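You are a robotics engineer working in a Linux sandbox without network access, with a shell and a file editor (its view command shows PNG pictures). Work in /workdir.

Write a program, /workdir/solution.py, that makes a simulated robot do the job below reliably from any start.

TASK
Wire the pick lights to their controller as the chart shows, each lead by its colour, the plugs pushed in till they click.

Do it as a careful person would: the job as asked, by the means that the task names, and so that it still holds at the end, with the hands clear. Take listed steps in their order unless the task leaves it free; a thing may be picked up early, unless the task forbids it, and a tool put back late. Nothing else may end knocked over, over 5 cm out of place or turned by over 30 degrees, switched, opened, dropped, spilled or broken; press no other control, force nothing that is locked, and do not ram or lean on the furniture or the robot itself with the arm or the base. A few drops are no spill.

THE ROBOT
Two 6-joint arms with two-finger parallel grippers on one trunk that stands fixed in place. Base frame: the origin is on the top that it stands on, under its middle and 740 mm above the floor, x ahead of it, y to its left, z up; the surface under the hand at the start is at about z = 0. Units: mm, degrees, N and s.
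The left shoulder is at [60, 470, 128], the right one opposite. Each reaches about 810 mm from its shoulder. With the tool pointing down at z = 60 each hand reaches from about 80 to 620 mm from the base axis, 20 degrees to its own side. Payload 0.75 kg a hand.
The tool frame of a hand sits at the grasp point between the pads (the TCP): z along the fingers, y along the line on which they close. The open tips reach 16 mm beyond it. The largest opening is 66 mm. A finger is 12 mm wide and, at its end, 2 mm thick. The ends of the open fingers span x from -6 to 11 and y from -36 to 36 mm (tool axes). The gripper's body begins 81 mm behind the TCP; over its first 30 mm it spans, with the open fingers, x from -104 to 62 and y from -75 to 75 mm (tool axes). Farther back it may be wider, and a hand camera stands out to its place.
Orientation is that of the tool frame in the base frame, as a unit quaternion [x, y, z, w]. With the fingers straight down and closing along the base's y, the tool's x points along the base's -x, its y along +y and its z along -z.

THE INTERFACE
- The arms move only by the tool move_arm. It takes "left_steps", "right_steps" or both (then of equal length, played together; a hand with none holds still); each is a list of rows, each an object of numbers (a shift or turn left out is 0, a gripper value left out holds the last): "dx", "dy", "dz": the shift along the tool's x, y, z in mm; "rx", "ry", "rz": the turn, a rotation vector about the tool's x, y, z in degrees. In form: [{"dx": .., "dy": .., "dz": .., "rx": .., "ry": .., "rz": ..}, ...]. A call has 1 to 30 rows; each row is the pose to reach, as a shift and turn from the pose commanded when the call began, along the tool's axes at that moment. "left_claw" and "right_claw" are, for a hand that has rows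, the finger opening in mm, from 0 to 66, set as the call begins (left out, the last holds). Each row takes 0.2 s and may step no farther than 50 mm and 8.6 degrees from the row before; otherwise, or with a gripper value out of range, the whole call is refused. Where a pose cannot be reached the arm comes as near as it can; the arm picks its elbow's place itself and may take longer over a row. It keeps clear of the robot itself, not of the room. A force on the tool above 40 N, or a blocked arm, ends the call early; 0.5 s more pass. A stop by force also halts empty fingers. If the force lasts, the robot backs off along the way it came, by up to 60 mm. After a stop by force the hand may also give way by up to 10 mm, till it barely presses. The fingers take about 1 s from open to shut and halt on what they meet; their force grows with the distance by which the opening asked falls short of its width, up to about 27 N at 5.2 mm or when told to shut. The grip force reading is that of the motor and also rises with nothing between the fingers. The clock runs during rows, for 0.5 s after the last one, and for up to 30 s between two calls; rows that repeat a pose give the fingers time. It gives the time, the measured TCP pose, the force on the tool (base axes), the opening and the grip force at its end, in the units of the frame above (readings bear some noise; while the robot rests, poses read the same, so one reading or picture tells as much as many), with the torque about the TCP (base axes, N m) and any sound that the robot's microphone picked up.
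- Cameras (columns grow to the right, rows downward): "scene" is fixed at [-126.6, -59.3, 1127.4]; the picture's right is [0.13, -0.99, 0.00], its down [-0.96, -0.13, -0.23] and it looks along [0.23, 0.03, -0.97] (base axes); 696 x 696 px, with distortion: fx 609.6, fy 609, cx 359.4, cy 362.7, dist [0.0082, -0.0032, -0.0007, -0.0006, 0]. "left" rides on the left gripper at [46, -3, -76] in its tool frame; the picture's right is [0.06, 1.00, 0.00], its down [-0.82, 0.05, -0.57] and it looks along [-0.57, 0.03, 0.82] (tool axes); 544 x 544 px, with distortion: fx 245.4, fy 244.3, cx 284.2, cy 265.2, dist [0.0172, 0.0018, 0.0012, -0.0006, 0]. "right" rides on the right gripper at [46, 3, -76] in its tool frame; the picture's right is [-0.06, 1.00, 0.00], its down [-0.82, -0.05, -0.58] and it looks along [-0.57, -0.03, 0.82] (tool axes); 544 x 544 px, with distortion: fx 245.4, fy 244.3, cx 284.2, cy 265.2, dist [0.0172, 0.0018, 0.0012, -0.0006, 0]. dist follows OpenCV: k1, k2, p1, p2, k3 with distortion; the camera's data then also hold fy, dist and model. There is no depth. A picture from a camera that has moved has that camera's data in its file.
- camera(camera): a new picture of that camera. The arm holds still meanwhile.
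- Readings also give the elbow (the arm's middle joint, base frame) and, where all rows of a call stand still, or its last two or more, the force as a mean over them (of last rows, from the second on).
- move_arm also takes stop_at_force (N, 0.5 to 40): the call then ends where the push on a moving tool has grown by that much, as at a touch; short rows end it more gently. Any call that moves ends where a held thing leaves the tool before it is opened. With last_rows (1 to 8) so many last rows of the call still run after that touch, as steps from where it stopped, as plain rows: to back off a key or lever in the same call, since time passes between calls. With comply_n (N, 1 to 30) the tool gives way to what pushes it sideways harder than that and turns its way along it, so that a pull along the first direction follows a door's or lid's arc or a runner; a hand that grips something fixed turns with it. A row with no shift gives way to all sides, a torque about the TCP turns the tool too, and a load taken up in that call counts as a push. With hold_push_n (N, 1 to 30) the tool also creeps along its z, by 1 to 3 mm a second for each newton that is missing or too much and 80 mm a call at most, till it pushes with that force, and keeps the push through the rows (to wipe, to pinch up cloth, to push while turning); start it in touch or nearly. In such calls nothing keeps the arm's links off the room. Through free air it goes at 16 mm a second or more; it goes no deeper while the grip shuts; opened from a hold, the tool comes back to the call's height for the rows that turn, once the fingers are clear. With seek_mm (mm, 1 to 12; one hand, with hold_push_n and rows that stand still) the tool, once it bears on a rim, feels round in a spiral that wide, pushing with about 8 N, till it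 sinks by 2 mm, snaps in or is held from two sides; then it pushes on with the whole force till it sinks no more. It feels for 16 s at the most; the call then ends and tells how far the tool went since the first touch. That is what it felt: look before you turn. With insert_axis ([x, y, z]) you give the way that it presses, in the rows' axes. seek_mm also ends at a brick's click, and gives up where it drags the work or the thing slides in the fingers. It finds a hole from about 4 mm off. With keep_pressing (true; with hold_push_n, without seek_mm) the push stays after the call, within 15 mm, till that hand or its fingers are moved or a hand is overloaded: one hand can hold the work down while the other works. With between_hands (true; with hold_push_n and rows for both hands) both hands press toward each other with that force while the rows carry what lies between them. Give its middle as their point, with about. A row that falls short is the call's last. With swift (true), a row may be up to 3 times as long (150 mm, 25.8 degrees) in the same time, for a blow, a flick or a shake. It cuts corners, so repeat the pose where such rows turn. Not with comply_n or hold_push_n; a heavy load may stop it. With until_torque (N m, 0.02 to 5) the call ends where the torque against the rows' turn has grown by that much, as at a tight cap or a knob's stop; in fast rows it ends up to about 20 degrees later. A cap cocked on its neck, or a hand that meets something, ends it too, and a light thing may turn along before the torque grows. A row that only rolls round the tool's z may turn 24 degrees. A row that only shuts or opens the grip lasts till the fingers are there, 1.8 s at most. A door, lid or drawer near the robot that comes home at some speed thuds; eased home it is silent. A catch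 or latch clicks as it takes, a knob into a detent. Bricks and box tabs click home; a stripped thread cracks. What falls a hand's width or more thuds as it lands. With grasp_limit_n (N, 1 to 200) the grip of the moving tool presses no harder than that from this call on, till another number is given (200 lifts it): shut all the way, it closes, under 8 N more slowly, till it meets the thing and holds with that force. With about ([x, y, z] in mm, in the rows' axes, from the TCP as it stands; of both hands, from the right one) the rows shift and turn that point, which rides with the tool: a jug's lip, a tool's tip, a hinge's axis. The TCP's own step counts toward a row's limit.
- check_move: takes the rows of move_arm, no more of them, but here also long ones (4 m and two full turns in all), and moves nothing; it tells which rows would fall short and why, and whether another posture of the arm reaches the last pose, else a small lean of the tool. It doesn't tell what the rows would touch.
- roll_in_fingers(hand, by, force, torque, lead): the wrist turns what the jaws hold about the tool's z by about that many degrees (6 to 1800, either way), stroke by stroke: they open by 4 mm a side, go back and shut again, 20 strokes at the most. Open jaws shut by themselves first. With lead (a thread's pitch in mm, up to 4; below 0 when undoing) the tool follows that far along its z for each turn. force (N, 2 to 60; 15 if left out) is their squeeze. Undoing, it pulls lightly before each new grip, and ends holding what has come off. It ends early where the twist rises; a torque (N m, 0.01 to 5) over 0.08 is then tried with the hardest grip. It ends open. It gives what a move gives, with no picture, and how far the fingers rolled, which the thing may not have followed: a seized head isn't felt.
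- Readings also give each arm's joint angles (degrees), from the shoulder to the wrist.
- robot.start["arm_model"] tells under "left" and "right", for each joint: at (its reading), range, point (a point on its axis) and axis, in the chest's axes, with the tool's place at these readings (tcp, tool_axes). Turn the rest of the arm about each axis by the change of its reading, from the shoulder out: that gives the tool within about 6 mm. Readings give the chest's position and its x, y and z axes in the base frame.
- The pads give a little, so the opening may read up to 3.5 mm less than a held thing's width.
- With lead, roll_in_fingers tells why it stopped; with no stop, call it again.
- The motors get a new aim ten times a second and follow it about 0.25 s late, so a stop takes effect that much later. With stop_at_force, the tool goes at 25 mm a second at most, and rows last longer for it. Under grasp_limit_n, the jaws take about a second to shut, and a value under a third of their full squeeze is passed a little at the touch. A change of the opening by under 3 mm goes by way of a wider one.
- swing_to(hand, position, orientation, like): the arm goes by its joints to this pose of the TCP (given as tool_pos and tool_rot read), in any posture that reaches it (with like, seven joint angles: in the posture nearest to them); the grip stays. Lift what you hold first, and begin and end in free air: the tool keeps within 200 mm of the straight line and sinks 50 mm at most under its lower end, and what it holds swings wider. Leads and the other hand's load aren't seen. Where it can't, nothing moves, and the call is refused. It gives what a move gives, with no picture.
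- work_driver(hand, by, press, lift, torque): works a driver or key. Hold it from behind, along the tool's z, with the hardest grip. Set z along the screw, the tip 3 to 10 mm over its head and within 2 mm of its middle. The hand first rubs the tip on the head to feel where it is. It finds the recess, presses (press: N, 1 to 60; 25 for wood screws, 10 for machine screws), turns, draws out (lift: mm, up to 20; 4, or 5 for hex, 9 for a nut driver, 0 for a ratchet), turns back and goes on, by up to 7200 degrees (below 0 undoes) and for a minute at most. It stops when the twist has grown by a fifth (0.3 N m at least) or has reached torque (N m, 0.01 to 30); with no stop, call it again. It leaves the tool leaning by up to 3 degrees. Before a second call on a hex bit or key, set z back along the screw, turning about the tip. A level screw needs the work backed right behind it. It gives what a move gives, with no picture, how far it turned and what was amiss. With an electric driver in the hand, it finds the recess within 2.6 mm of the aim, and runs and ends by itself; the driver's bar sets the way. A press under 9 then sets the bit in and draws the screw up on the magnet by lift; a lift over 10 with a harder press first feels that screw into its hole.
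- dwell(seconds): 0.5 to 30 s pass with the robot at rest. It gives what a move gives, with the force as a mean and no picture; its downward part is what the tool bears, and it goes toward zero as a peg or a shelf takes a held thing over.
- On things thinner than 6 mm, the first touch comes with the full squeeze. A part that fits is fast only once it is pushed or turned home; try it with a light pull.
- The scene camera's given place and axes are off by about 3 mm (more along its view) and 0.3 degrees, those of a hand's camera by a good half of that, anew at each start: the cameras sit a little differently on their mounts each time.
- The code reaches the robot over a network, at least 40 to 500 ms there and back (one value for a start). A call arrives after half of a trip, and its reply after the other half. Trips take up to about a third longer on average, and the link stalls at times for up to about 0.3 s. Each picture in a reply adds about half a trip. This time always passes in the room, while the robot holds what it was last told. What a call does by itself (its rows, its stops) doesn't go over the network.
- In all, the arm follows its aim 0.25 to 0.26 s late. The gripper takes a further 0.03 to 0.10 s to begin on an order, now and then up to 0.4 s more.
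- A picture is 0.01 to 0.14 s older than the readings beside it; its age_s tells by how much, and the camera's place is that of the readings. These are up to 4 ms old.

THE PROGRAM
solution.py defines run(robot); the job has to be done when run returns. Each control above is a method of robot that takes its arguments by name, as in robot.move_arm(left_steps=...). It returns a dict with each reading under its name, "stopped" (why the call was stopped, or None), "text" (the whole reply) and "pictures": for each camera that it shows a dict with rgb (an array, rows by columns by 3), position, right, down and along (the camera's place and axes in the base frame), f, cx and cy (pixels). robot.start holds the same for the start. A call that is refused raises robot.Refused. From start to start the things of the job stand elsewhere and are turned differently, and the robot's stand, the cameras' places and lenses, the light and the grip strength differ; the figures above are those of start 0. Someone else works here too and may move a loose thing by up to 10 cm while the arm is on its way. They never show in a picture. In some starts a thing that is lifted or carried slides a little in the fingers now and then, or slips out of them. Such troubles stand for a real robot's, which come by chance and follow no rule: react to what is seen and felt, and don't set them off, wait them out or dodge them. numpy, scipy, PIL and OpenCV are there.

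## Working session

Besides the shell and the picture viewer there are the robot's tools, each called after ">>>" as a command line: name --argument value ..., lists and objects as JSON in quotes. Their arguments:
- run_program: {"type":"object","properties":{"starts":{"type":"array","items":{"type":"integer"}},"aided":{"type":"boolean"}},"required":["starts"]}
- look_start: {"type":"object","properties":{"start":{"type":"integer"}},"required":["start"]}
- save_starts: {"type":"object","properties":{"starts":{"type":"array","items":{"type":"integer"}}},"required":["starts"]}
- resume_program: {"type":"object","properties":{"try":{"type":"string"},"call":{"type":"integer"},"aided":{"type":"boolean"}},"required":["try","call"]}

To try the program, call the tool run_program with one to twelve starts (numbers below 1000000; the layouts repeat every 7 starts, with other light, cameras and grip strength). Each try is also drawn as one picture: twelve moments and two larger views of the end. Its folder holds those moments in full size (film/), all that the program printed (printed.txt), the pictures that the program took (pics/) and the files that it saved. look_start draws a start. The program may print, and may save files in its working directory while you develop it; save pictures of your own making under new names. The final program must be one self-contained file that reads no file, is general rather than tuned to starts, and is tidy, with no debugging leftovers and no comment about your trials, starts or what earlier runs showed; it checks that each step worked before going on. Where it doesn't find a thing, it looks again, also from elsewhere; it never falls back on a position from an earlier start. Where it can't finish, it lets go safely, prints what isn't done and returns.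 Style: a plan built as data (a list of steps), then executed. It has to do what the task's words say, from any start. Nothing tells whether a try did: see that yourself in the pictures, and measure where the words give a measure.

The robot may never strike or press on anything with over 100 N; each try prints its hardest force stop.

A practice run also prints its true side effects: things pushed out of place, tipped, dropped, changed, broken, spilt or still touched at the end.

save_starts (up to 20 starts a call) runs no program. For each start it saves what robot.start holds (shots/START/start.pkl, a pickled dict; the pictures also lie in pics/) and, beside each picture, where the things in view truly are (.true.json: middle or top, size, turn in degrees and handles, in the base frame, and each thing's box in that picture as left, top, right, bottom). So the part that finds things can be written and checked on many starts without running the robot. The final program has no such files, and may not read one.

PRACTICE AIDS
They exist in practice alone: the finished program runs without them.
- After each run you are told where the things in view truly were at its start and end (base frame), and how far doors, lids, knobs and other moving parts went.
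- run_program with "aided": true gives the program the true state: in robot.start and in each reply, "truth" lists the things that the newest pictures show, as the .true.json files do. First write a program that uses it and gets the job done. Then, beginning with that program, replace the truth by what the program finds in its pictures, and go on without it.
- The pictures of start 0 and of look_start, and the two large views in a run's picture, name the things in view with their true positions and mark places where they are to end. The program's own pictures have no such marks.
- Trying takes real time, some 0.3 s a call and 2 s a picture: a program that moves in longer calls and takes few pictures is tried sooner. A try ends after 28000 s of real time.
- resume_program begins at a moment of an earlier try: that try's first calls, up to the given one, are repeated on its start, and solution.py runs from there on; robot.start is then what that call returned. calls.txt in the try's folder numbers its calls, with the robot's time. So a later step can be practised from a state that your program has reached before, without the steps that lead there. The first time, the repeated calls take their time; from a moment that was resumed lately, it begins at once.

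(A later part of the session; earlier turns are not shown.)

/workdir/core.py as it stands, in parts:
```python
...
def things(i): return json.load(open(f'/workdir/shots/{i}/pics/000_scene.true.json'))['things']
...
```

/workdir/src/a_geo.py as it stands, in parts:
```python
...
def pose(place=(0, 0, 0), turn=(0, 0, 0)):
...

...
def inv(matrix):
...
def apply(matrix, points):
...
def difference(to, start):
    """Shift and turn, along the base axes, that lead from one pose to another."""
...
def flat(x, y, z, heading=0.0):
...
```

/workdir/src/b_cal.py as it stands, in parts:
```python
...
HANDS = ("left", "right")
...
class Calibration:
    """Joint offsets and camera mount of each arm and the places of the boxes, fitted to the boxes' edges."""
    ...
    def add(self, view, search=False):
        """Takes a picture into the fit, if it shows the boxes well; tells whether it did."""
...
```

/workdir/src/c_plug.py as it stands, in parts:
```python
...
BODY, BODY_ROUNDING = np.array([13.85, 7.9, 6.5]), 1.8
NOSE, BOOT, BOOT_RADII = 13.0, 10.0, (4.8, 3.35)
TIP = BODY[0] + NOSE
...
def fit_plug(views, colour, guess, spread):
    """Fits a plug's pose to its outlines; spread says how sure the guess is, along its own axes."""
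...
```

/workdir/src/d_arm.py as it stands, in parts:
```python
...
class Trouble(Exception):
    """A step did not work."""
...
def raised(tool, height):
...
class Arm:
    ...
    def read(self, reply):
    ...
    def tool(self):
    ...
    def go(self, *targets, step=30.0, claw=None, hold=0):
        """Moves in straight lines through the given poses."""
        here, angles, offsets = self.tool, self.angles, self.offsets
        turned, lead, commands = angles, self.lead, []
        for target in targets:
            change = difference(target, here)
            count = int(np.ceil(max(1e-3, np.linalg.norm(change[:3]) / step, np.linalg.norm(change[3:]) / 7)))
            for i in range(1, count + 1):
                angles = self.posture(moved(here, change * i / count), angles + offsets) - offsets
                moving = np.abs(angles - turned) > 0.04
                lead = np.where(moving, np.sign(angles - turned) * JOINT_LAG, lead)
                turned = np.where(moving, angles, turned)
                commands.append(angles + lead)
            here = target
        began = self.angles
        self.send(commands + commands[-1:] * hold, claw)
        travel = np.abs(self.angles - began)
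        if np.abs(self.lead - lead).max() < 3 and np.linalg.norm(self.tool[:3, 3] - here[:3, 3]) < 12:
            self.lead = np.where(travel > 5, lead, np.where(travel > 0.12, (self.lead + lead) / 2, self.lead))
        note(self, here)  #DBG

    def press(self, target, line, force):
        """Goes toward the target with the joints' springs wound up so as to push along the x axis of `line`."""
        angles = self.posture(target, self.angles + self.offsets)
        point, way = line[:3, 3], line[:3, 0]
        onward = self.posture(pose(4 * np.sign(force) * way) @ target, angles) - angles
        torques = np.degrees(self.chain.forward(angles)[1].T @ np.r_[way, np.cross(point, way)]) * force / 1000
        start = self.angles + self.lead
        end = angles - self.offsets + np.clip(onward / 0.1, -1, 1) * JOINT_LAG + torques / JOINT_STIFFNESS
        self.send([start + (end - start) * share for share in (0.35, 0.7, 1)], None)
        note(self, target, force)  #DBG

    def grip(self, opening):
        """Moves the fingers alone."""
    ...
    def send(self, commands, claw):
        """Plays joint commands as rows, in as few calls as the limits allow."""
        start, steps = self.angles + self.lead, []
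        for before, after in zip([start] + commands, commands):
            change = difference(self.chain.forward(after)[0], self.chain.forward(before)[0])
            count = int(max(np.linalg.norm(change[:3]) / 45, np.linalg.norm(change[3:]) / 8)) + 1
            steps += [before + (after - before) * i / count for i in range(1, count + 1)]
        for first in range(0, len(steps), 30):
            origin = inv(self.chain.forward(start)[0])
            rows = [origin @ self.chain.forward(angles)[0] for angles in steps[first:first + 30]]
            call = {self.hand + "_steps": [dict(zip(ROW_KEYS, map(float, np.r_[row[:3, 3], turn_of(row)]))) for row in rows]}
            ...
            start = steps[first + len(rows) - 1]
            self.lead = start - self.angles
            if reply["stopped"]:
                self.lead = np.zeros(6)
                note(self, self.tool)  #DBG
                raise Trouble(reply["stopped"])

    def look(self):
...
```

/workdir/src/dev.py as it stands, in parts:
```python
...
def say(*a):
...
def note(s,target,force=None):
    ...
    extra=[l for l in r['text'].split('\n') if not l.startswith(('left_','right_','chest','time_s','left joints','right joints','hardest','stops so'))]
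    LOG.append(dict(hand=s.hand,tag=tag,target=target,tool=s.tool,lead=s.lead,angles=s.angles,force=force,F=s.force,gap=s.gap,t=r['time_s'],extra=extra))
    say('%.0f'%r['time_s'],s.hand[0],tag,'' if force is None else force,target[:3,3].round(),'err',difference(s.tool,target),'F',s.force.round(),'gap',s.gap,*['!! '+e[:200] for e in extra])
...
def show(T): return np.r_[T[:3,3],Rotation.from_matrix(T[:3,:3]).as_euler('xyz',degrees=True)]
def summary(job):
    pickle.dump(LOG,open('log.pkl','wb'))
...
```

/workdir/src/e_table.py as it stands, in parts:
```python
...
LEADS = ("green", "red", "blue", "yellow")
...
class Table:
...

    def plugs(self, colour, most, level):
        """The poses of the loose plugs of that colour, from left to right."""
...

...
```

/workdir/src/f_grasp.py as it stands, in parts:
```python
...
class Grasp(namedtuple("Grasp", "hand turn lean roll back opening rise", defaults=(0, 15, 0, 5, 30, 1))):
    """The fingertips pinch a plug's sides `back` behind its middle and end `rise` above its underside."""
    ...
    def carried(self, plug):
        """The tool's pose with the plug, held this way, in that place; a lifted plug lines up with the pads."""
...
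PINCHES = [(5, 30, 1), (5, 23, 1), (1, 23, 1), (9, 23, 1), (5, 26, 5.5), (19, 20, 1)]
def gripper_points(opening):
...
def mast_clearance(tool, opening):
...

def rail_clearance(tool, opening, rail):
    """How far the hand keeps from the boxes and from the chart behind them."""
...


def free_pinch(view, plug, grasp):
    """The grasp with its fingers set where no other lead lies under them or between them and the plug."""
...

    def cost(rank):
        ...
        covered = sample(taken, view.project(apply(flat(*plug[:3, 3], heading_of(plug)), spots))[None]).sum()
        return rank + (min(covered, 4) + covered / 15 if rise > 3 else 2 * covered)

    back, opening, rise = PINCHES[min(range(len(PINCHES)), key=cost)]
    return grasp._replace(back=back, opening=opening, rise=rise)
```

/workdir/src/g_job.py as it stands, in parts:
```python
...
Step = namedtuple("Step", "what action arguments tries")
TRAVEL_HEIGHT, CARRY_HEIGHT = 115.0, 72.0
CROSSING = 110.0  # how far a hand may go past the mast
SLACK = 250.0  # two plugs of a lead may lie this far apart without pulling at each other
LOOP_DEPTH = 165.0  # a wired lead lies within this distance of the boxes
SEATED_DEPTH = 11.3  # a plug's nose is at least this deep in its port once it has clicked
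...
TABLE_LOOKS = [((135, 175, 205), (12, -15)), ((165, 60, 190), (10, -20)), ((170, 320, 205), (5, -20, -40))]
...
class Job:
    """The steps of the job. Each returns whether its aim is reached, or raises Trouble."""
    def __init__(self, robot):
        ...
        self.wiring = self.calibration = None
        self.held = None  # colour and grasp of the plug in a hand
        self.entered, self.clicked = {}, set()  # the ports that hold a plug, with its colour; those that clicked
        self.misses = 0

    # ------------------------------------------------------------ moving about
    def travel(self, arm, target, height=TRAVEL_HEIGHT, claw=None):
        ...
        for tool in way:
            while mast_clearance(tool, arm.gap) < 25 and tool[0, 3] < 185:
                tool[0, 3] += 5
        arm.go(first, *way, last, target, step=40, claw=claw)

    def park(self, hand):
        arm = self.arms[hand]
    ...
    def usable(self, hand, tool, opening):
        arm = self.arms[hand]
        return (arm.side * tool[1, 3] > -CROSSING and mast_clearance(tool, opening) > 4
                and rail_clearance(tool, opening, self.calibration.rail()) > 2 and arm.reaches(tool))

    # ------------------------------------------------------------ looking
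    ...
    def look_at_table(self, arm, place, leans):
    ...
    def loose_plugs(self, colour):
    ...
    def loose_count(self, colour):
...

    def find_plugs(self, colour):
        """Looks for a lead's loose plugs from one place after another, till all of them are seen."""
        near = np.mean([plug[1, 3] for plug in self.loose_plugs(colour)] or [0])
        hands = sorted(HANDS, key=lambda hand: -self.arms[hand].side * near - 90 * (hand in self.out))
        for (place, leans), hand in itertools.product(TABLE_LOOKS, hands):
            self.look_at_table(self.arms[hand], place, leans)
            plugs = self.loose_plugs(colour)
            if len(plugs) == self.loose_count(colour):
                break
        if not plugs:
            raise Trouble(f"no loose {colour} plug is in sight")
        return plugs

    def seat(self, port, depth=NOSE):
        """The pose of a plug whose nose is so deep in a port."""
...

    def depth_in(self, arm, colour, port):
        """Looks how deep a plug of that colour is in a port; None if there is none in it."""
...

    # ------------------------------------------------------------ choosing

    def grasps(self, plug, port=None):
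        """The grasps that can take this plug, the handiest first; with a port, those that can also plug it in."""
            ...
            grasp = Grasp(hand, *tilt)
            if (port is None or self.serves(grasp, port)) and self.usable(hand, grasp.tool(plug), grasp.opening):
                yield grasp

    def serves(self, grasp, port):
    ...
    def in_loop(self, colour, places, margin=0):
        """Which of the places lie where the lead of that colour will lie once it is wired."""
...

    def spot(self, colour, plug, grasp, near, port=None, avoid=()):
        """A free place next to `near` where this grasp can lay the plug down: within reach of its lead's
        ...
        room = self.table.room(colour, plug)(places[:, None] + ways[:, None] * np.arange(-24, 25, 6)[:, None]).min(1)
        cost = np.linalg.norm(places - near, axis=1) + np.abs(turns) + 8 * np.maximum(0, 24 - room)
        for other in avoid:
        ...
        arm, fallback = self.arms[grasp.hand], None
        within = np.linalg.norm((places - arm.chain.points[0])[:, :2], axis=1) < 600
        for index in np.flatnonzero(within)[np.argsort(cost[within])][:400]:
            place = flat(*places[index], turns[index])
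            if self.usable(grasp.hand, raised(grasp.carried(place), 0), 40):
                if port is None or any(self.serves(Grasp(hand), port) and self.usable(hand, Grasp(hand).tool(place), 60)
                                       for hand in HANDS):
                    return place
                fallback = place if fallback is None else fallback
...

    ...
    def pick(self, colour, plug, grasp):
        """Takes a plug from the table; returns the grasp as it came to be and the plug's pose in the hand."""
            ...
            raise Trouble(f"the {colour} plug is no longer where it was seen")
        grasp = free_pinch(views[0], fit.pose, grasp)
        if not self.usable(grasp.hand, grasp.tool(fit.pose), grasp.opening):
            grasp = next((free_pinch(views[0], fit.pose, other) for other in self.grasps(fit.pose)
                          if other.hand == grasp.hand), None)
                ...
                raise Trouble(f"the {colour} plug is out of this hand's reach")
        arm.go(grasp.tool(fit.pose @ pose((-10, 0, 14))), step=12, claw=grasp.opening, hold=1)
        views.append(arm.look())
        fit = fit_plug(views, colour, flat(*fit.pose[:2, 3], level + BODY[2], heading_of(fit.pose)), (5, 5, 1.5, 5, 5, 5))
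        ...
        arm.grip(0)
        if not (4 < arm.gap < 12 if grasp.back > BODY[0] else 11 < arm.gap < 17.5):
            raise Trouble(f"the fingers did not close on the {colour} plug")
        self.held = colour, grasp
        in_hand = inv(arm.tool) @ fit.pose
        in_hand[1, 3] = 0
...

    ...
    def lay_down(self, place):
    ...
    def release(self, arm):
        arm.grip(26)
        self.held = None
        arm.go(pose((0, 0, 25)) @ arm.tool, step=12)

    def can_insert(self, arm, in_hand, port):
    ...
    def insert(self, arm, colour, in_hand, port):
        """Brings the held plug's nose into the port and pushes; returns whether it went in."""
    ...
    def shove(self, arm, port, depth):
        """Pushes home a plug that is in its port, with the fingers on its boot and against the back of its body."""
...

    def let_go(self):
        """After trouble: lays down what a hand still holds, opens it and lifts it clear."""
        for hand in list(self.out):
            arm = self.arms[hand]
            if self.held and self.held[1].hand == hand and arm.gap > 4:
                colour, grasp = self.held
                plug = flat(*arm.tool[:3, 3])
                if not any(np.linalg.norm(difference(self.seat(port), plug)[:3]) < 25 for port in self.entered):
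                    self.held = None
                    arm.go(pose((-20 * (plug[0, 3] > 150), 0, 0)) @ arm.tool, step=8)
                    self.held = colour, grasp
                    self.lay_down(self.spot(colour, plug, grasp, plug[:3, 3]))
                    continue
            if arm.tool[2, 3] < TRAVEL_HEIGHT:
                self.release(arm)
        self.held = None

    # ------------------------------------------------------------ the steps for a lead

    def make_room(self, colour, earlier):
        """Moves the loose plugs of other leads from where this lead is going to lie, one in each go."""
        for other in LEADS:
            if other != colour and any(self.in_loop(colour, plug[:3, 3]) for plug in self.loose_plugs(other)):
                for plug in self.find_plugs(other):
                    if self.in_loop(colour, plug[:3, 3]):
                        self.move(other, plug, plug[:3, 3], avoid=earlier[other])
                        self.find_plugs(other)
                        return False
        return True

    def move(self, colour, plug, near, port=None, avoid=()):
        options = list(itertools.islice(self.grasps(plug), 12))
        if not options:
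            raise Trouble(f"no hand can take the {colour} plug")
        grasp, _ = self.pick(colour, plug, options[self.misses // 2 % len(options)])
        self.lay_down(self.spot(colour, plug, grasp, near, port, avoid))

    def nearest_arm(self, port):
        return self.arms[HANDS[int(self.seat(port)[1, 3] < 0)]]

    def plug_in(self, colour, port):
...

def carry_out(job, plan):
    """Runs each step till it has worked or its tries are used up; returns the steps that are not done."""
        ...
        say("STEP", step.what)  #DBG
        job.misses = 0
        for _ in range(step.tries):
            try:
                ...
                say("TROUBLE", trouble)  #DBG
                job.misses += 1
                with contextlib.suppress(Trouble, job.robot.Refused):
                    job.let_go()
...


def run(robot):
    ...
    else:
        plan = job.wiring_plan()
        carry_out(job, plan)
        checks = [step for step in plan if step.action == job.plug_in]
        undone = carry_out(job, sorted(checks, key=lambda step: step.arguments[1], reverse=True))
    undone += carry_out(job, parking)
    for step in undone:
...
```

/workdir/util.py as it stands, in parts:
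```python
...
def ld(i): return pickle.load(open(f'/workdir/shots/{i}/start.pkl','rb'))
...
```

```bash
cd /workdir; python3 - <<'E'
s=open('src/d_arm.py').read()
a=s.index("        began = self.angles\n"); b=s.index("    def press(")
s=s[:a]+'''        began = self.angles
        self.send(commands + commands[-1:] * hold, claw)
        travel = np.abs(self.angles - began)
        self.lead = np.where(travel > 5, lead, np.where(travel > 0.12, (self.lead + lead) / 2, self.lead))
        note(self, here)  #DBG
        if np.linalg.norm(self.tool[:3, 3] - here[:3, 3]) > 14:
            self.lead = lead
            raise Trouble(f"the {self.hand} hand did not get to {here[:3, 3].round()}")

'''+s[b:]
s=s.replace('''            self.lead = start - self.angles
            if reply["stopped"]:''','''            self.lead = start - self.angles
            if "out of reach" in reply["text"] and np.abs(self.lead).max() > 1:
                self.lead = np.zeros(6)
                start = self.angles
            if reply["stopped"]:''')
open('src/d_arm.py','w').write(s)

s=open('src/f_grasp.py').read()
s=s.replace('''def rail_clearance(''','''def base_clearance(tool, opening, shoulder):
    return np.linalg.norm((apply(tool, gripper_points(opening)) - shoulder)[:, :2], axis=1).min() - 92


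def rail_clearance(''')
s=s.replace("def free_pinch(view, plug, grasp):","def free_pinch(view, plug, grasp, failed):")
s=s.replace('''        return rank + (min(covered, 4) + covered / 15 if rise > 3 else 2 * covered)

    back, opening, rise = PINCHES[min(range(len(PINCHES)), key=cost)]
''','''        tried = sum(other[-3:] == PINCHES[rank] for other in failed)
        return rank + 6 * tried + (min(covered, 4) + covered / 15 if rise > 3 else min(covered, 20))

    back, opening, rise = PINCHES[min(range(len(PINCHES)) if abs(grasp.roll) <= 10 else range(1, 4), key=cost)]
''')
open('src/f_grasp.py','w').write(s)

s=open('src/g_job.py').read()
s=s.replace('''SLACK = 250.0  # two plugs of a lead may lie this far apart without pulling at each other
''','''SLACK = 230.0  # a plug that is taken farther than this from its lead's other plug drags that one along
''')
s=s.replace('''        self.entered, self.clicked = {}, set()  # the ports that hold a plug, with its colour; those that clicked
        self.misses = 0
''','''        self.entered = {}  # the ports that hold a plug, with its colour
        self.clicked, self.home = set(), set()  # those where it clicked; those where it was then seen fully in
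        self.failed = []  # the grasps that have missed since the last one that held
''')
s=s.replace('''            while mast_clearance(tool, arm.gap) < 25 and tool[0, 3] < 185:
                tool[0, 3] += 5
''','''            while mast_clearance(tool, arm.gap) < 25 and tool[0, 3] < 185:
                tool[0, 3] += 5
            while base_clearance(tool, arm.gap, arm.chain.points[0]) < 8 and tool[2, 3] < 190:
                tool[1, 3] -= 5 * arm.side
''')
s=s.replace('''mast_clearance(tool, opening) > 4
''','''mast_clearance(tool, opening) > 4
                and base_clearance(tool, opening, arm.chain.points[0]) > 2
''')
a=s.index("    def find_plugs("); b=s.index("    def seat(")
s=s[:a]+'''    def find_plugs(self, colour):
        """Looks for a lead's loose plugs from one place after another, till all of them are seen."""
        plugs = self.loose_plugs(colour)
        for (place, leans), hand in itertools.product(TABLE_LOOKS, sorted(HANDS, key=lambda hand: hand not in self.out)):
            if len(plugs) < self.loose_count(colour):
                self.look_at_table(self.arms[hand], place, leans)
                plugs = self.loose_plugs(colour)
        if not plugs:
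            raise Trouble(f"no loose {colour} plug is in sight")
        return plugs

'''+s[b:]
a=s.index("    def depth_in("); b=s.index("    # ------------------------------------------------------------ choosing")
s=s[:a]+'''    def check_port(self, arm, colour, port):
        """Looks at a port and notes its state; returns how deep its plug is in, or None if it has none."""
        self.travel(arm, pose((-14, 0, 24)) @ Grasp(arm.hand).tool(self.seat(port)), height=CARRY_HEIGHT, claw=40)
        view = arm.look()
        fit = max((fit_plug([view], colour, self.seat(port, depth), (4, 1, 1, 3, 4, 3)) for depth in (NOSE, 6)),
                  key=lambda fit: fit.share)
        depth, *aside = apply(inv(self.calibration.port(port)) @ fit.pose, (TIP, 0, 0))
        say("   in port", port, np.r_[depth, aside], "%.2f" % fit.share, "clicked" if port in self.clicked else "")  #DBG
        self.home.discard(port)
        if fit.share < 0.3 or depth < 1.5 or np.abs(aside).max() > 4:
            self.entered.pop(port, None)
            self.clicked.discard(port)
            return None
        self.entered[port] = colour
        if port in self.clicked and depth > SEATED_DEPTH:
            self.home.add(port)
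        return depth

'''+s[b:]
s=s.replace('''            if (port is None or self.serves(grasp, port)) and self.usable(hand, grasp.tool(plug), grasp.opening):
                yield grasp
''','''            if (sum(other[:4] == grasp[:4] for other in self.failed) < 2 and (port is None or self.serves(grasp, port))
                    and self.usable(hand, grasp.tool(plug), grasp.opening)):
                yield grasp

    def handy(self, plug):
        return any(abs(grasp.roll) <= 10 for grasp in self.grasps(plug))
''')
s=s.replace("def spot(self, colour, plug, grasp, near, port=None, avoid=()):","def spot(self, colour, plug, grasp, near, port=None, avoid=(), heading=0):")
s=s.replace("+ np.abs(turns) + 8","+ np.abs(turns - heading) + 8")
s=s.replace('''if self.usable(grasp.hand, raised(grasp.carried(place), 0), 40):
                if port is None or any(self.serves(Grasp(hand), port) and self.usable(hand, Grasp(hand).tool(place), 60)
                                       for hand in HANDS):
''','''if self.usable(grasp.hand, grasp.carried(place), 40):
                if port is None or any(self.serves(Grasp(hand), port) and all(
                        self.usable(hand, Grasp(hand).tool(place @ pose(turn=(0, 0, turn))), 60) for turn in (-25, 25))
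                        for hand in HANDS):
''')
s=s.replace('''        within = np.linalg.norm((places - arm.chain.points[0])[:, :2], axis=1) < 600
''','''        within = (arm.side * places[:, 1] > -CROSSING) & (np.linalg.norm(places, axis=1) > 110)
''')
s=s.replace("free_pinch(views[0], fit.pose, grasp)","free_pinch(views[0], fit.pose, grasp, self.failed)").replace("free_pinch(views[0], fit.pose, other)","free_pinch(views[0], fit.pose, other, self.failed)")
s=s.replace('''        arm.go(grasp.tool(fit.pose @ pose((-10, 0, 14))), step=12, claw=grasp.opening, hold=1)
        views.append''','''        self.failed.append(grasp)
        arm.go(grasp.tool(fit.pose @ pose((-10, 0, 14))), step=12, claw=grasp.opening, hold=1)
        views.append''')
s=s.replace('''(4 < arm.gap < 12 if grasp.back > BODY[0] else 11 < arm.gap < 17.5):''','''(4 if grasp.back > BODY[0] else 11) < arm.gap < 17.5:''').replace("if not (4 if grasp","if not (4 if grasp")
s=s.replace('''        self.held = colour, grasp
        in_hand =''','''        self.held, self.failed = (colour, grasp), []
        in_hand =''')
a=s.index("    def let_go("); b=s.index("def carry_out")
s=s[:a]+'''    def let_go(self):
        """After trouble: lays down what a hand still holds, opens it and lifts it clear."""
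        for hand in list(self.out):
            arm = self.arms[hand]
            here = flat(*arm.tool[:3, 3])
            in_port = any(np.linalg.norm(difference(self.seat(port), here)[:3]) < 25 for port in self.entered)
            if self.held and self.held[1].hand == hand and arm.gap > 4 and not in_port:
                colour, grasp = self.held
                arm.go(pose((-20 * (here[0, 3] > 150), 0, 0)) @ arm.tool, step=8)
                self.lay_down(self.spot(colour, here, grasp, here[:3, 3]))
            elif here[2, 3] < TRAVEL_HEIGHT:
                self.release(arm)

    def move(self, colour, plug, near, via=None, **wishes):
        """Carries a plug to a free spot, by way of a given place if there is one."""
        grasp = next(self.grasps(plug), None)
        if grasp is None:
            self.failed = []
            raise Trouble(f"no hand can take the {colour} plug")
        grasp, _ = self.pick(colour, plug, grasp)
        if via is not None:
            arm = self.arms[grasp.hand]
            via = flat(via[0], arm.side * np.clip(arm.side * via[1], 20 - CROSSING, 290), 0)
            self.travel(arm, raised(grasp.carried(via), CARRY_HEIGHT - 15), height=CARRY_HEIGHT - 15)
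        self.lay_down(self.spot(colour, plug, grasp, near, **wishes))

    def plug_in(self, colour, plug, grasp, port):
        """Takes a plug and pushes it into the port; one that sits badly in the hand is laid down again."""
        grasp, in_hand = self.pick(colour, plug, grasp)
        arm = self.arms[grasp.hand]
        if grasp.firm and self.can_insert(arm, in_hand, port) and self.insert(arm, colour, in_hand, port):
            self.check_port(arm, colour, port)
        else:
            self.lay_down(self.spot(colour, plug, grasp, self.front(port), port))

    # ------------------------------------------------------------ the steps for a lead

    def front(self, port):
        return self.seat(port, -65)[:3, 3] * (1, 1, 0)

    def nearest_arm(self, port):
        return self.arms[HANDS[int(self.seat(port)[1, 3] < 0)]]

    def make_room(self, colour, earlier):
        """Moves the loose plugs of other leads from where this lead is going to lie, one in each go."""
        self.look_at_table(self.nearest_arm(self.wiring[colour][0]), *TABLE_LOOKS[0])
        for other in LEADS:
            for plug in self.loose_plugs(other):
                if other != colour and self.in_loop(colour, plug[:3, 3]):
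                    with self.table.changing(other):
                        self.move(other, plug, plug[:3, 3], avoid=earlier[other] + (colour,))
                    return False
        return True

    def may_go_first(self, port, other_plug, other_port):
        """Whether a port can be served while its lead's other plug still lies loose."""
        away = other_plug[:3, 3] - self.seat(port)[:3, 3]
        return (away[1] * (port - other_port) > 30 and np.linalg.norm(away) < SLACK + 80
                and (np.linalg.norm(away) > SLACK + 25 or self.handy(other_plug)))

    def advance(self, colour, ports):
        """Plugs in one of a lead's loose plugs or, where none can go in as they lie, lays one better."""
        pairs = list(zip(self.find_plugs(colour), ports))
        if sum(self.front(port)[1] - plug[1, 3] for plug, port in pairs) < 0:
            pairs.reverse()  # the plug that goes ahead comes first
        for (plug, port), other in zip(pairs, pairs[::-1]):
            grasp = next(self.grasps(plug, port), None)
            if grasp and (len(pairs) == 1 or self.may_go_first(port, *other)):
                return self.plug_in(colour, plug, grasp, port)
        handy = [pair for pair in pairs if self.handy(pair[0])]
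        if len(pairs) == 2 and len(handy) == 1:
            (plug, port), (stuck, _) = sorted(pairs, key=lambda pair: pair is not handy[0])
            side = np.sign(plug[1, 3] - stuck[1, 3])
            return self.move(colour, plug, self.front(port) + (0, 60 * side, 0),
                             via=(150, stuck[1, 3] + side * (SLACK + 85)), port=port)
        plug, port = pairs[0]
        if np.linalg.norm(self.front(port) - plug[:3, 3]) < 120 and next(self.grasps(plug, port), None):
            return self.move(colour, pairs[-1][0], self.front(pairs[-1][1]), port=pairs[-1][1])
        ahead = self.front(port)[1] - pairs[-1][0][1, 3]
        heading = 60 * np.sign(ahead) if len(pairs) == 2 and abs(ahead) > SLACK else 0
        return self.move(colour, plug, self.front(port), port=port, heading=heading)

    def wire(self, colour):
        """One go at a lead."""
        ports = [port for port in self.wiring[colour] if port not in self.home]
        begun = [port for port in ports if port in self.entered]
        if begun:
            arm = self.nearest_arm(begun[0])
            depth = self.check_port(arm, colour, begun[0])
            if depth is not None and begun[0] not in self.home:
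                self.shove(arm, begun[0], depth)
                self.check_port(arm, colour, begun[0])
        elif ports:
            with self.table.changing(colour):
                self.advance(colour, ports)
        return self.home.issuperset(self.wiring[colour])

    def inspect(self, colour):
        """Looks at both ends of a lead once more, and mends what is amiss."""
        for port in self.wiring[colour][::-1]:
            self.check_port(self.nearest_arm(port), colour, port)
        return self.wire(colour)

    def wiring_plan(self):
        """The steps for all leads. A lead is wired once no loose plug lies in its place, and a long way is
        gone late, when the leads that it crosses are fast."""
        plugs = {colour: self.loose_plugs(colour) for colour in LEADS}
        ways = {colour: sum(abs(self.front(port)[1] - plug[1, 3]) + 2 * SLACK * (not self.handy(plug))
                            for plug, port in zip(plugs[colour], self.wiring[colour])) for colour in LEADS}
        order = min(itertools.permutations(LEADS), key=lambda order: sum(
            sum(self.in_loop(first, plug[:3, 3]) for plug in plugs[later]) + ways[first] / 400
            for first, later in itertools.combinations(order, 2)))
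        earlier = {colour: order[:order.index(colour)] for colour in order}
        plan = []
        for colour in order:
            plan += [Step(f"make room for the {colour} lead", self.make_room, (colour, earlier), 6),
                     Step(f"plug in both ends of the {colour} lead", self.wire, (colour,), 14)]
        return plan + [Step(f"find the {colour} lead in its two ports", self.inspect, (colour,), 6)
                       for colour in sorted(LEADS, key=self.wiring.get, reverse=True)]


'''+s[b:]
s=s.replace('''        job.misses = 0
''','').replace('''                job.misses += 1
''','''                limit(job)  #DBG
''')
s=s.replace('''        plan = job.wiring_plan()
        carry_out(job, plan)
        checks = [step for step in plan if step.action == job.plug_in]
        undone = carry_out(job, sorted(checks, key=lambda step: step.arguments[1], reverse=True))
''','''        undone = carry_out(job, job.wiring_plan())
''')
s=s.replace('''        arm.grip(26)
        self.held = None
''','''        self.held = None
        arm.grip(26)
''')
open('src/g_job.py','w').write(s)

s=open('src/e_table.py').read()
s=s.replace('''    def plugs(self''','''    @contextlib.contextmanager
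    def changing(self, colour):
        """Forgets a lead's place once it has been handled."""
        try:
            yield
        finally:
            self.maps[colour][:] = 0

    def plugs(self''')
open('src/e_table.py','w').write(s)
s=open('src/dev.py').read()
s=s.replace("def summary(job):","def limit(job):\n    if sum('TROUBLE' in l for l in LINES)>7: summary(job); raise SystemError('too many troubles')\ndef summary(job):")
s=s.replace("    LOG.append(dict(","    if len(LOG)>520: pickle.dump(LOG,open('log.pkl','wb')); raise SystemError('too long')\n    LOG.append(dict(")
open('src/dev.py','w').write(s)
E
cat > t11.py <<'E'
from core import *
class R: start=ld(0); Refused=KeyError
job=Job(R); job.wiring=dict(zip(LEADS,((1,2),(3,4),(5,6),(7,8))))
job.calibration=Calibration({h:a.chain for h,a in job.arms.items()},np.array([[276,y-26] for y in (300,140,-30,-200,-360)],float))
print([[int(job.serves(Grasp(h),p)) for p in range(1,9)] for h in HANDS])
job.plug_in=lambda c,p,g,port:print('   ',c,'plug in',show(p)[[0,1,5]],g[:4],port)
def mv(c,p,near,via=None,**w):
    g=next(job.grasps(p)); t=time.time(); s=job.spot(c,p,g,near,**w); print('   ',c,'move',show(p)[[0,1,5]],g[:4],via,w,'->',show(s)[[0,1,5]],'%.1fs'%(time.time()-t))
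job.move=mv
for i in range(7):
    job.loose_plugs=lambda c:sorted([flat(*t['centre'][:2],6.5,t['yaw']+90) for t in things(i) if t['name']==c+' plug'],key=lambda p:-p[1,3])
    t=time.time(); P=job.wiring_plan(); print(i,[s.arguments[0] for s in P[:8:2]],'%.1fs'%(time.time()-t))
    for c in LEADS: job.advance(c,list(job.wiring[c]))
E
python3 t11.py
```

```text
[[1, 1, 1, 1, 1, 0, 0, 0], [0, 0, 0, 1, 1, 1, 1, 1]]
0 ['yellow', 'green', 'red', 'blue'] 0.0s
    green plug in [196. 131. -35.] ('left', 0, 15, 0) 1
    red plug in [208. -21. -35.] ('left', 0, 25, 0) 3
    blue move [ 51. 173. -11.] ('left', 0, 15, 0) None {'port': 6, 'heading': np.float64(-60.0)} -> [ 140. -100.  -60.] 0.0s
    yellow plug in [  63. -236.  -16.] ('right', 0, 15, 0) 8
1 ['green', 'red', 'yellow', 'blue'] 0.1s
    green plug in [168.  97. -21.] ('left', 0, 15, 0) 1
    red move [ 207. -185.   -4.] ('right', 0, 15, 0) None {'port': 3, 'heading': np.float64(60.0)} -> [140. 100.  60.] 0.0s
    blue move [143. 189. -17.] ('left', 0, 15, 0) None {'port': 6, 'heading': np.float64(-60.0)} -> [ 140. -100.  -60.] 0.0s
    yellow move [ 113. -257.   -7.] ('right', 0, 15, 0) (150, np.float64(-31.0)) {'port': 7} -> [ 140. -170.    0.] 0.0s
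2 ['yellow', 'green', 'red', 'blue'] 0.0s
    green plug in [197. 148. -18.] ('left', 0, 15, 0) 1
    red plug in [113. -36.  13.] ('left', 0, 15, 10) 3
    blue move [175. 196.  -1.] ('left', 0, 15, 0) None {'port': 6, 'heading': np.float64(-60.0)} -> [ 140. -100.  -60.] 0.0s
    yellow plug in [ 133. -231.   -3.] ('right', 0, 15, 0) 7
3 ['yellow', 'green', 'red', 'blue'] 0.0s
    green plug in [207. 106. -39.] ('left', 0, 25, 0) 1
    red plug in [146. -72.  23.] ('left', 0, 15, 0) 3
    blue move [97. 96. 14.] ('left', 0, 15, 0) None {'port': 6, 'heading': np.float64(-60.0)} -> [ 140. -100.  -60.] 0.0s
    yellow plug in [ 116. -287.   30.] ('right', 0, 15, -10) 8
4 ['yellow', 'green', 'red', 'blue'] 0.0s
    green plug in [117. 156.  -9.] ('left', 0, 15, 0) 1
    red plug in [141. -28.  19.] ('left', 0, 15, 0) 3
    blue move [ 21. 153.   5.] ('left', 0, 15, 0) None {'port': 6, 'heading': np.float64(-60.0)} -> [ 140. -100.  -60.] 0.0s
    yellow plug in [  78. -242.  -29.] ('right', 0, 15, 0) 7
5 ['green', 'red', 'yellow', 'blue'] 0.1s
    green plug in [141. 107. -28.] ('left', 0, 15, 0) 1
    red move [ 181. -124.  -31.] ('right', 0, 15, 0) None {'port': 3, 'heading': np.float64(60.0)} -> [140. 100.  60.] 0.0s
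    blue move [ 67. 147.   5.] ('left', 0, 15, 0) None {'port': 6, 'heading': np.float64(-60.0)} -> [ 140. -100.  -60.] 0.0s
    yellow move [  97. -253.    2.] ('right', 0, 15, 0) (150, np.float64(-28.0)) {'port': 7} -> [ 140. -170.    0.] 0.0s
6 ['green', 'red', 'yellow', 'blue'] 0.1s
    green plug in [193.  65. -10.] ('left', 0, 15, 0) 1
    red move [ 94. -98.  26.] ('right', 0, 15, 0) None {'port': 3, 'heading': np.float64(60.0)} -> [140. 100.  60.] 0.0s
    blue move [ 59. 173.  37.] ('left', 0, 15, 0) None {'port': 6, 'heading': np.float64(-60.0)} -> [ 140. -100.  -60.] 0.0s
    yellow move [ 131. -257.   -6.] ('right', 0, 15, 0) (150, np.float64(-32.0)) {'port': 7} -> [ 140. -170.    0.] 0.0s<string>:759: RuntimeWarning: overflow encountered in multiply
```

```bash
cd /workdir; ls; cat build.sh src/build.sh 2>/dev/null; wc -l src/*.py; ls runs | tail -20
```

```text
__pycache__
an1.py
an2.py
build.sh
cal1.py
cal10.py
cal2.py
cal3.py
cal4.py
cal5.py
cal6.py
cal7.py
cal8.py
cal9.py
camoff.pkl
cams.pkl
col1.py
core.py
dev_arm.py
exp.py
fits.pkl
kin.py
lay.py
lg.sh
mont.py
pics
plug0.py
runs
shots
solution.py
src
start0
t1.py
t10.py
t11.py
t2.py
t3.py
t4.py
t5.py
t6.py
t7.py
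t8.py
t9.py
t_cal.py
util.py
v
vis0.py
vs.py
cd /workdir/src; cat a_geo.py b_cal.py c_plug.py d_arm.py dev.py e_table.py f_grasp.py g_job.py "$@" > ../solution.py; python3 -m py_compile ../solution.py
  182 src/a_geo.py
  259 src/b_cal.py
   72 src/c_plug.py
  163 src/d_arm.py
   26 src/dev.py
   87 src/e_table.py
   34 src/exp0.py
   62 src/exp1.py
   34 src/exp2.py
   13 src/exp3.py
   72 src/f_grasp.py
  470 src/g_job.py
 1474 total
002_start1
003_start0
004_start0
004_start1
004_start2
005_start0
006_start0
006_start11
006_start16
006_start3
007_start0
008_start0
008_start2
009_start0
009_start1
009_start2
010_start1
```

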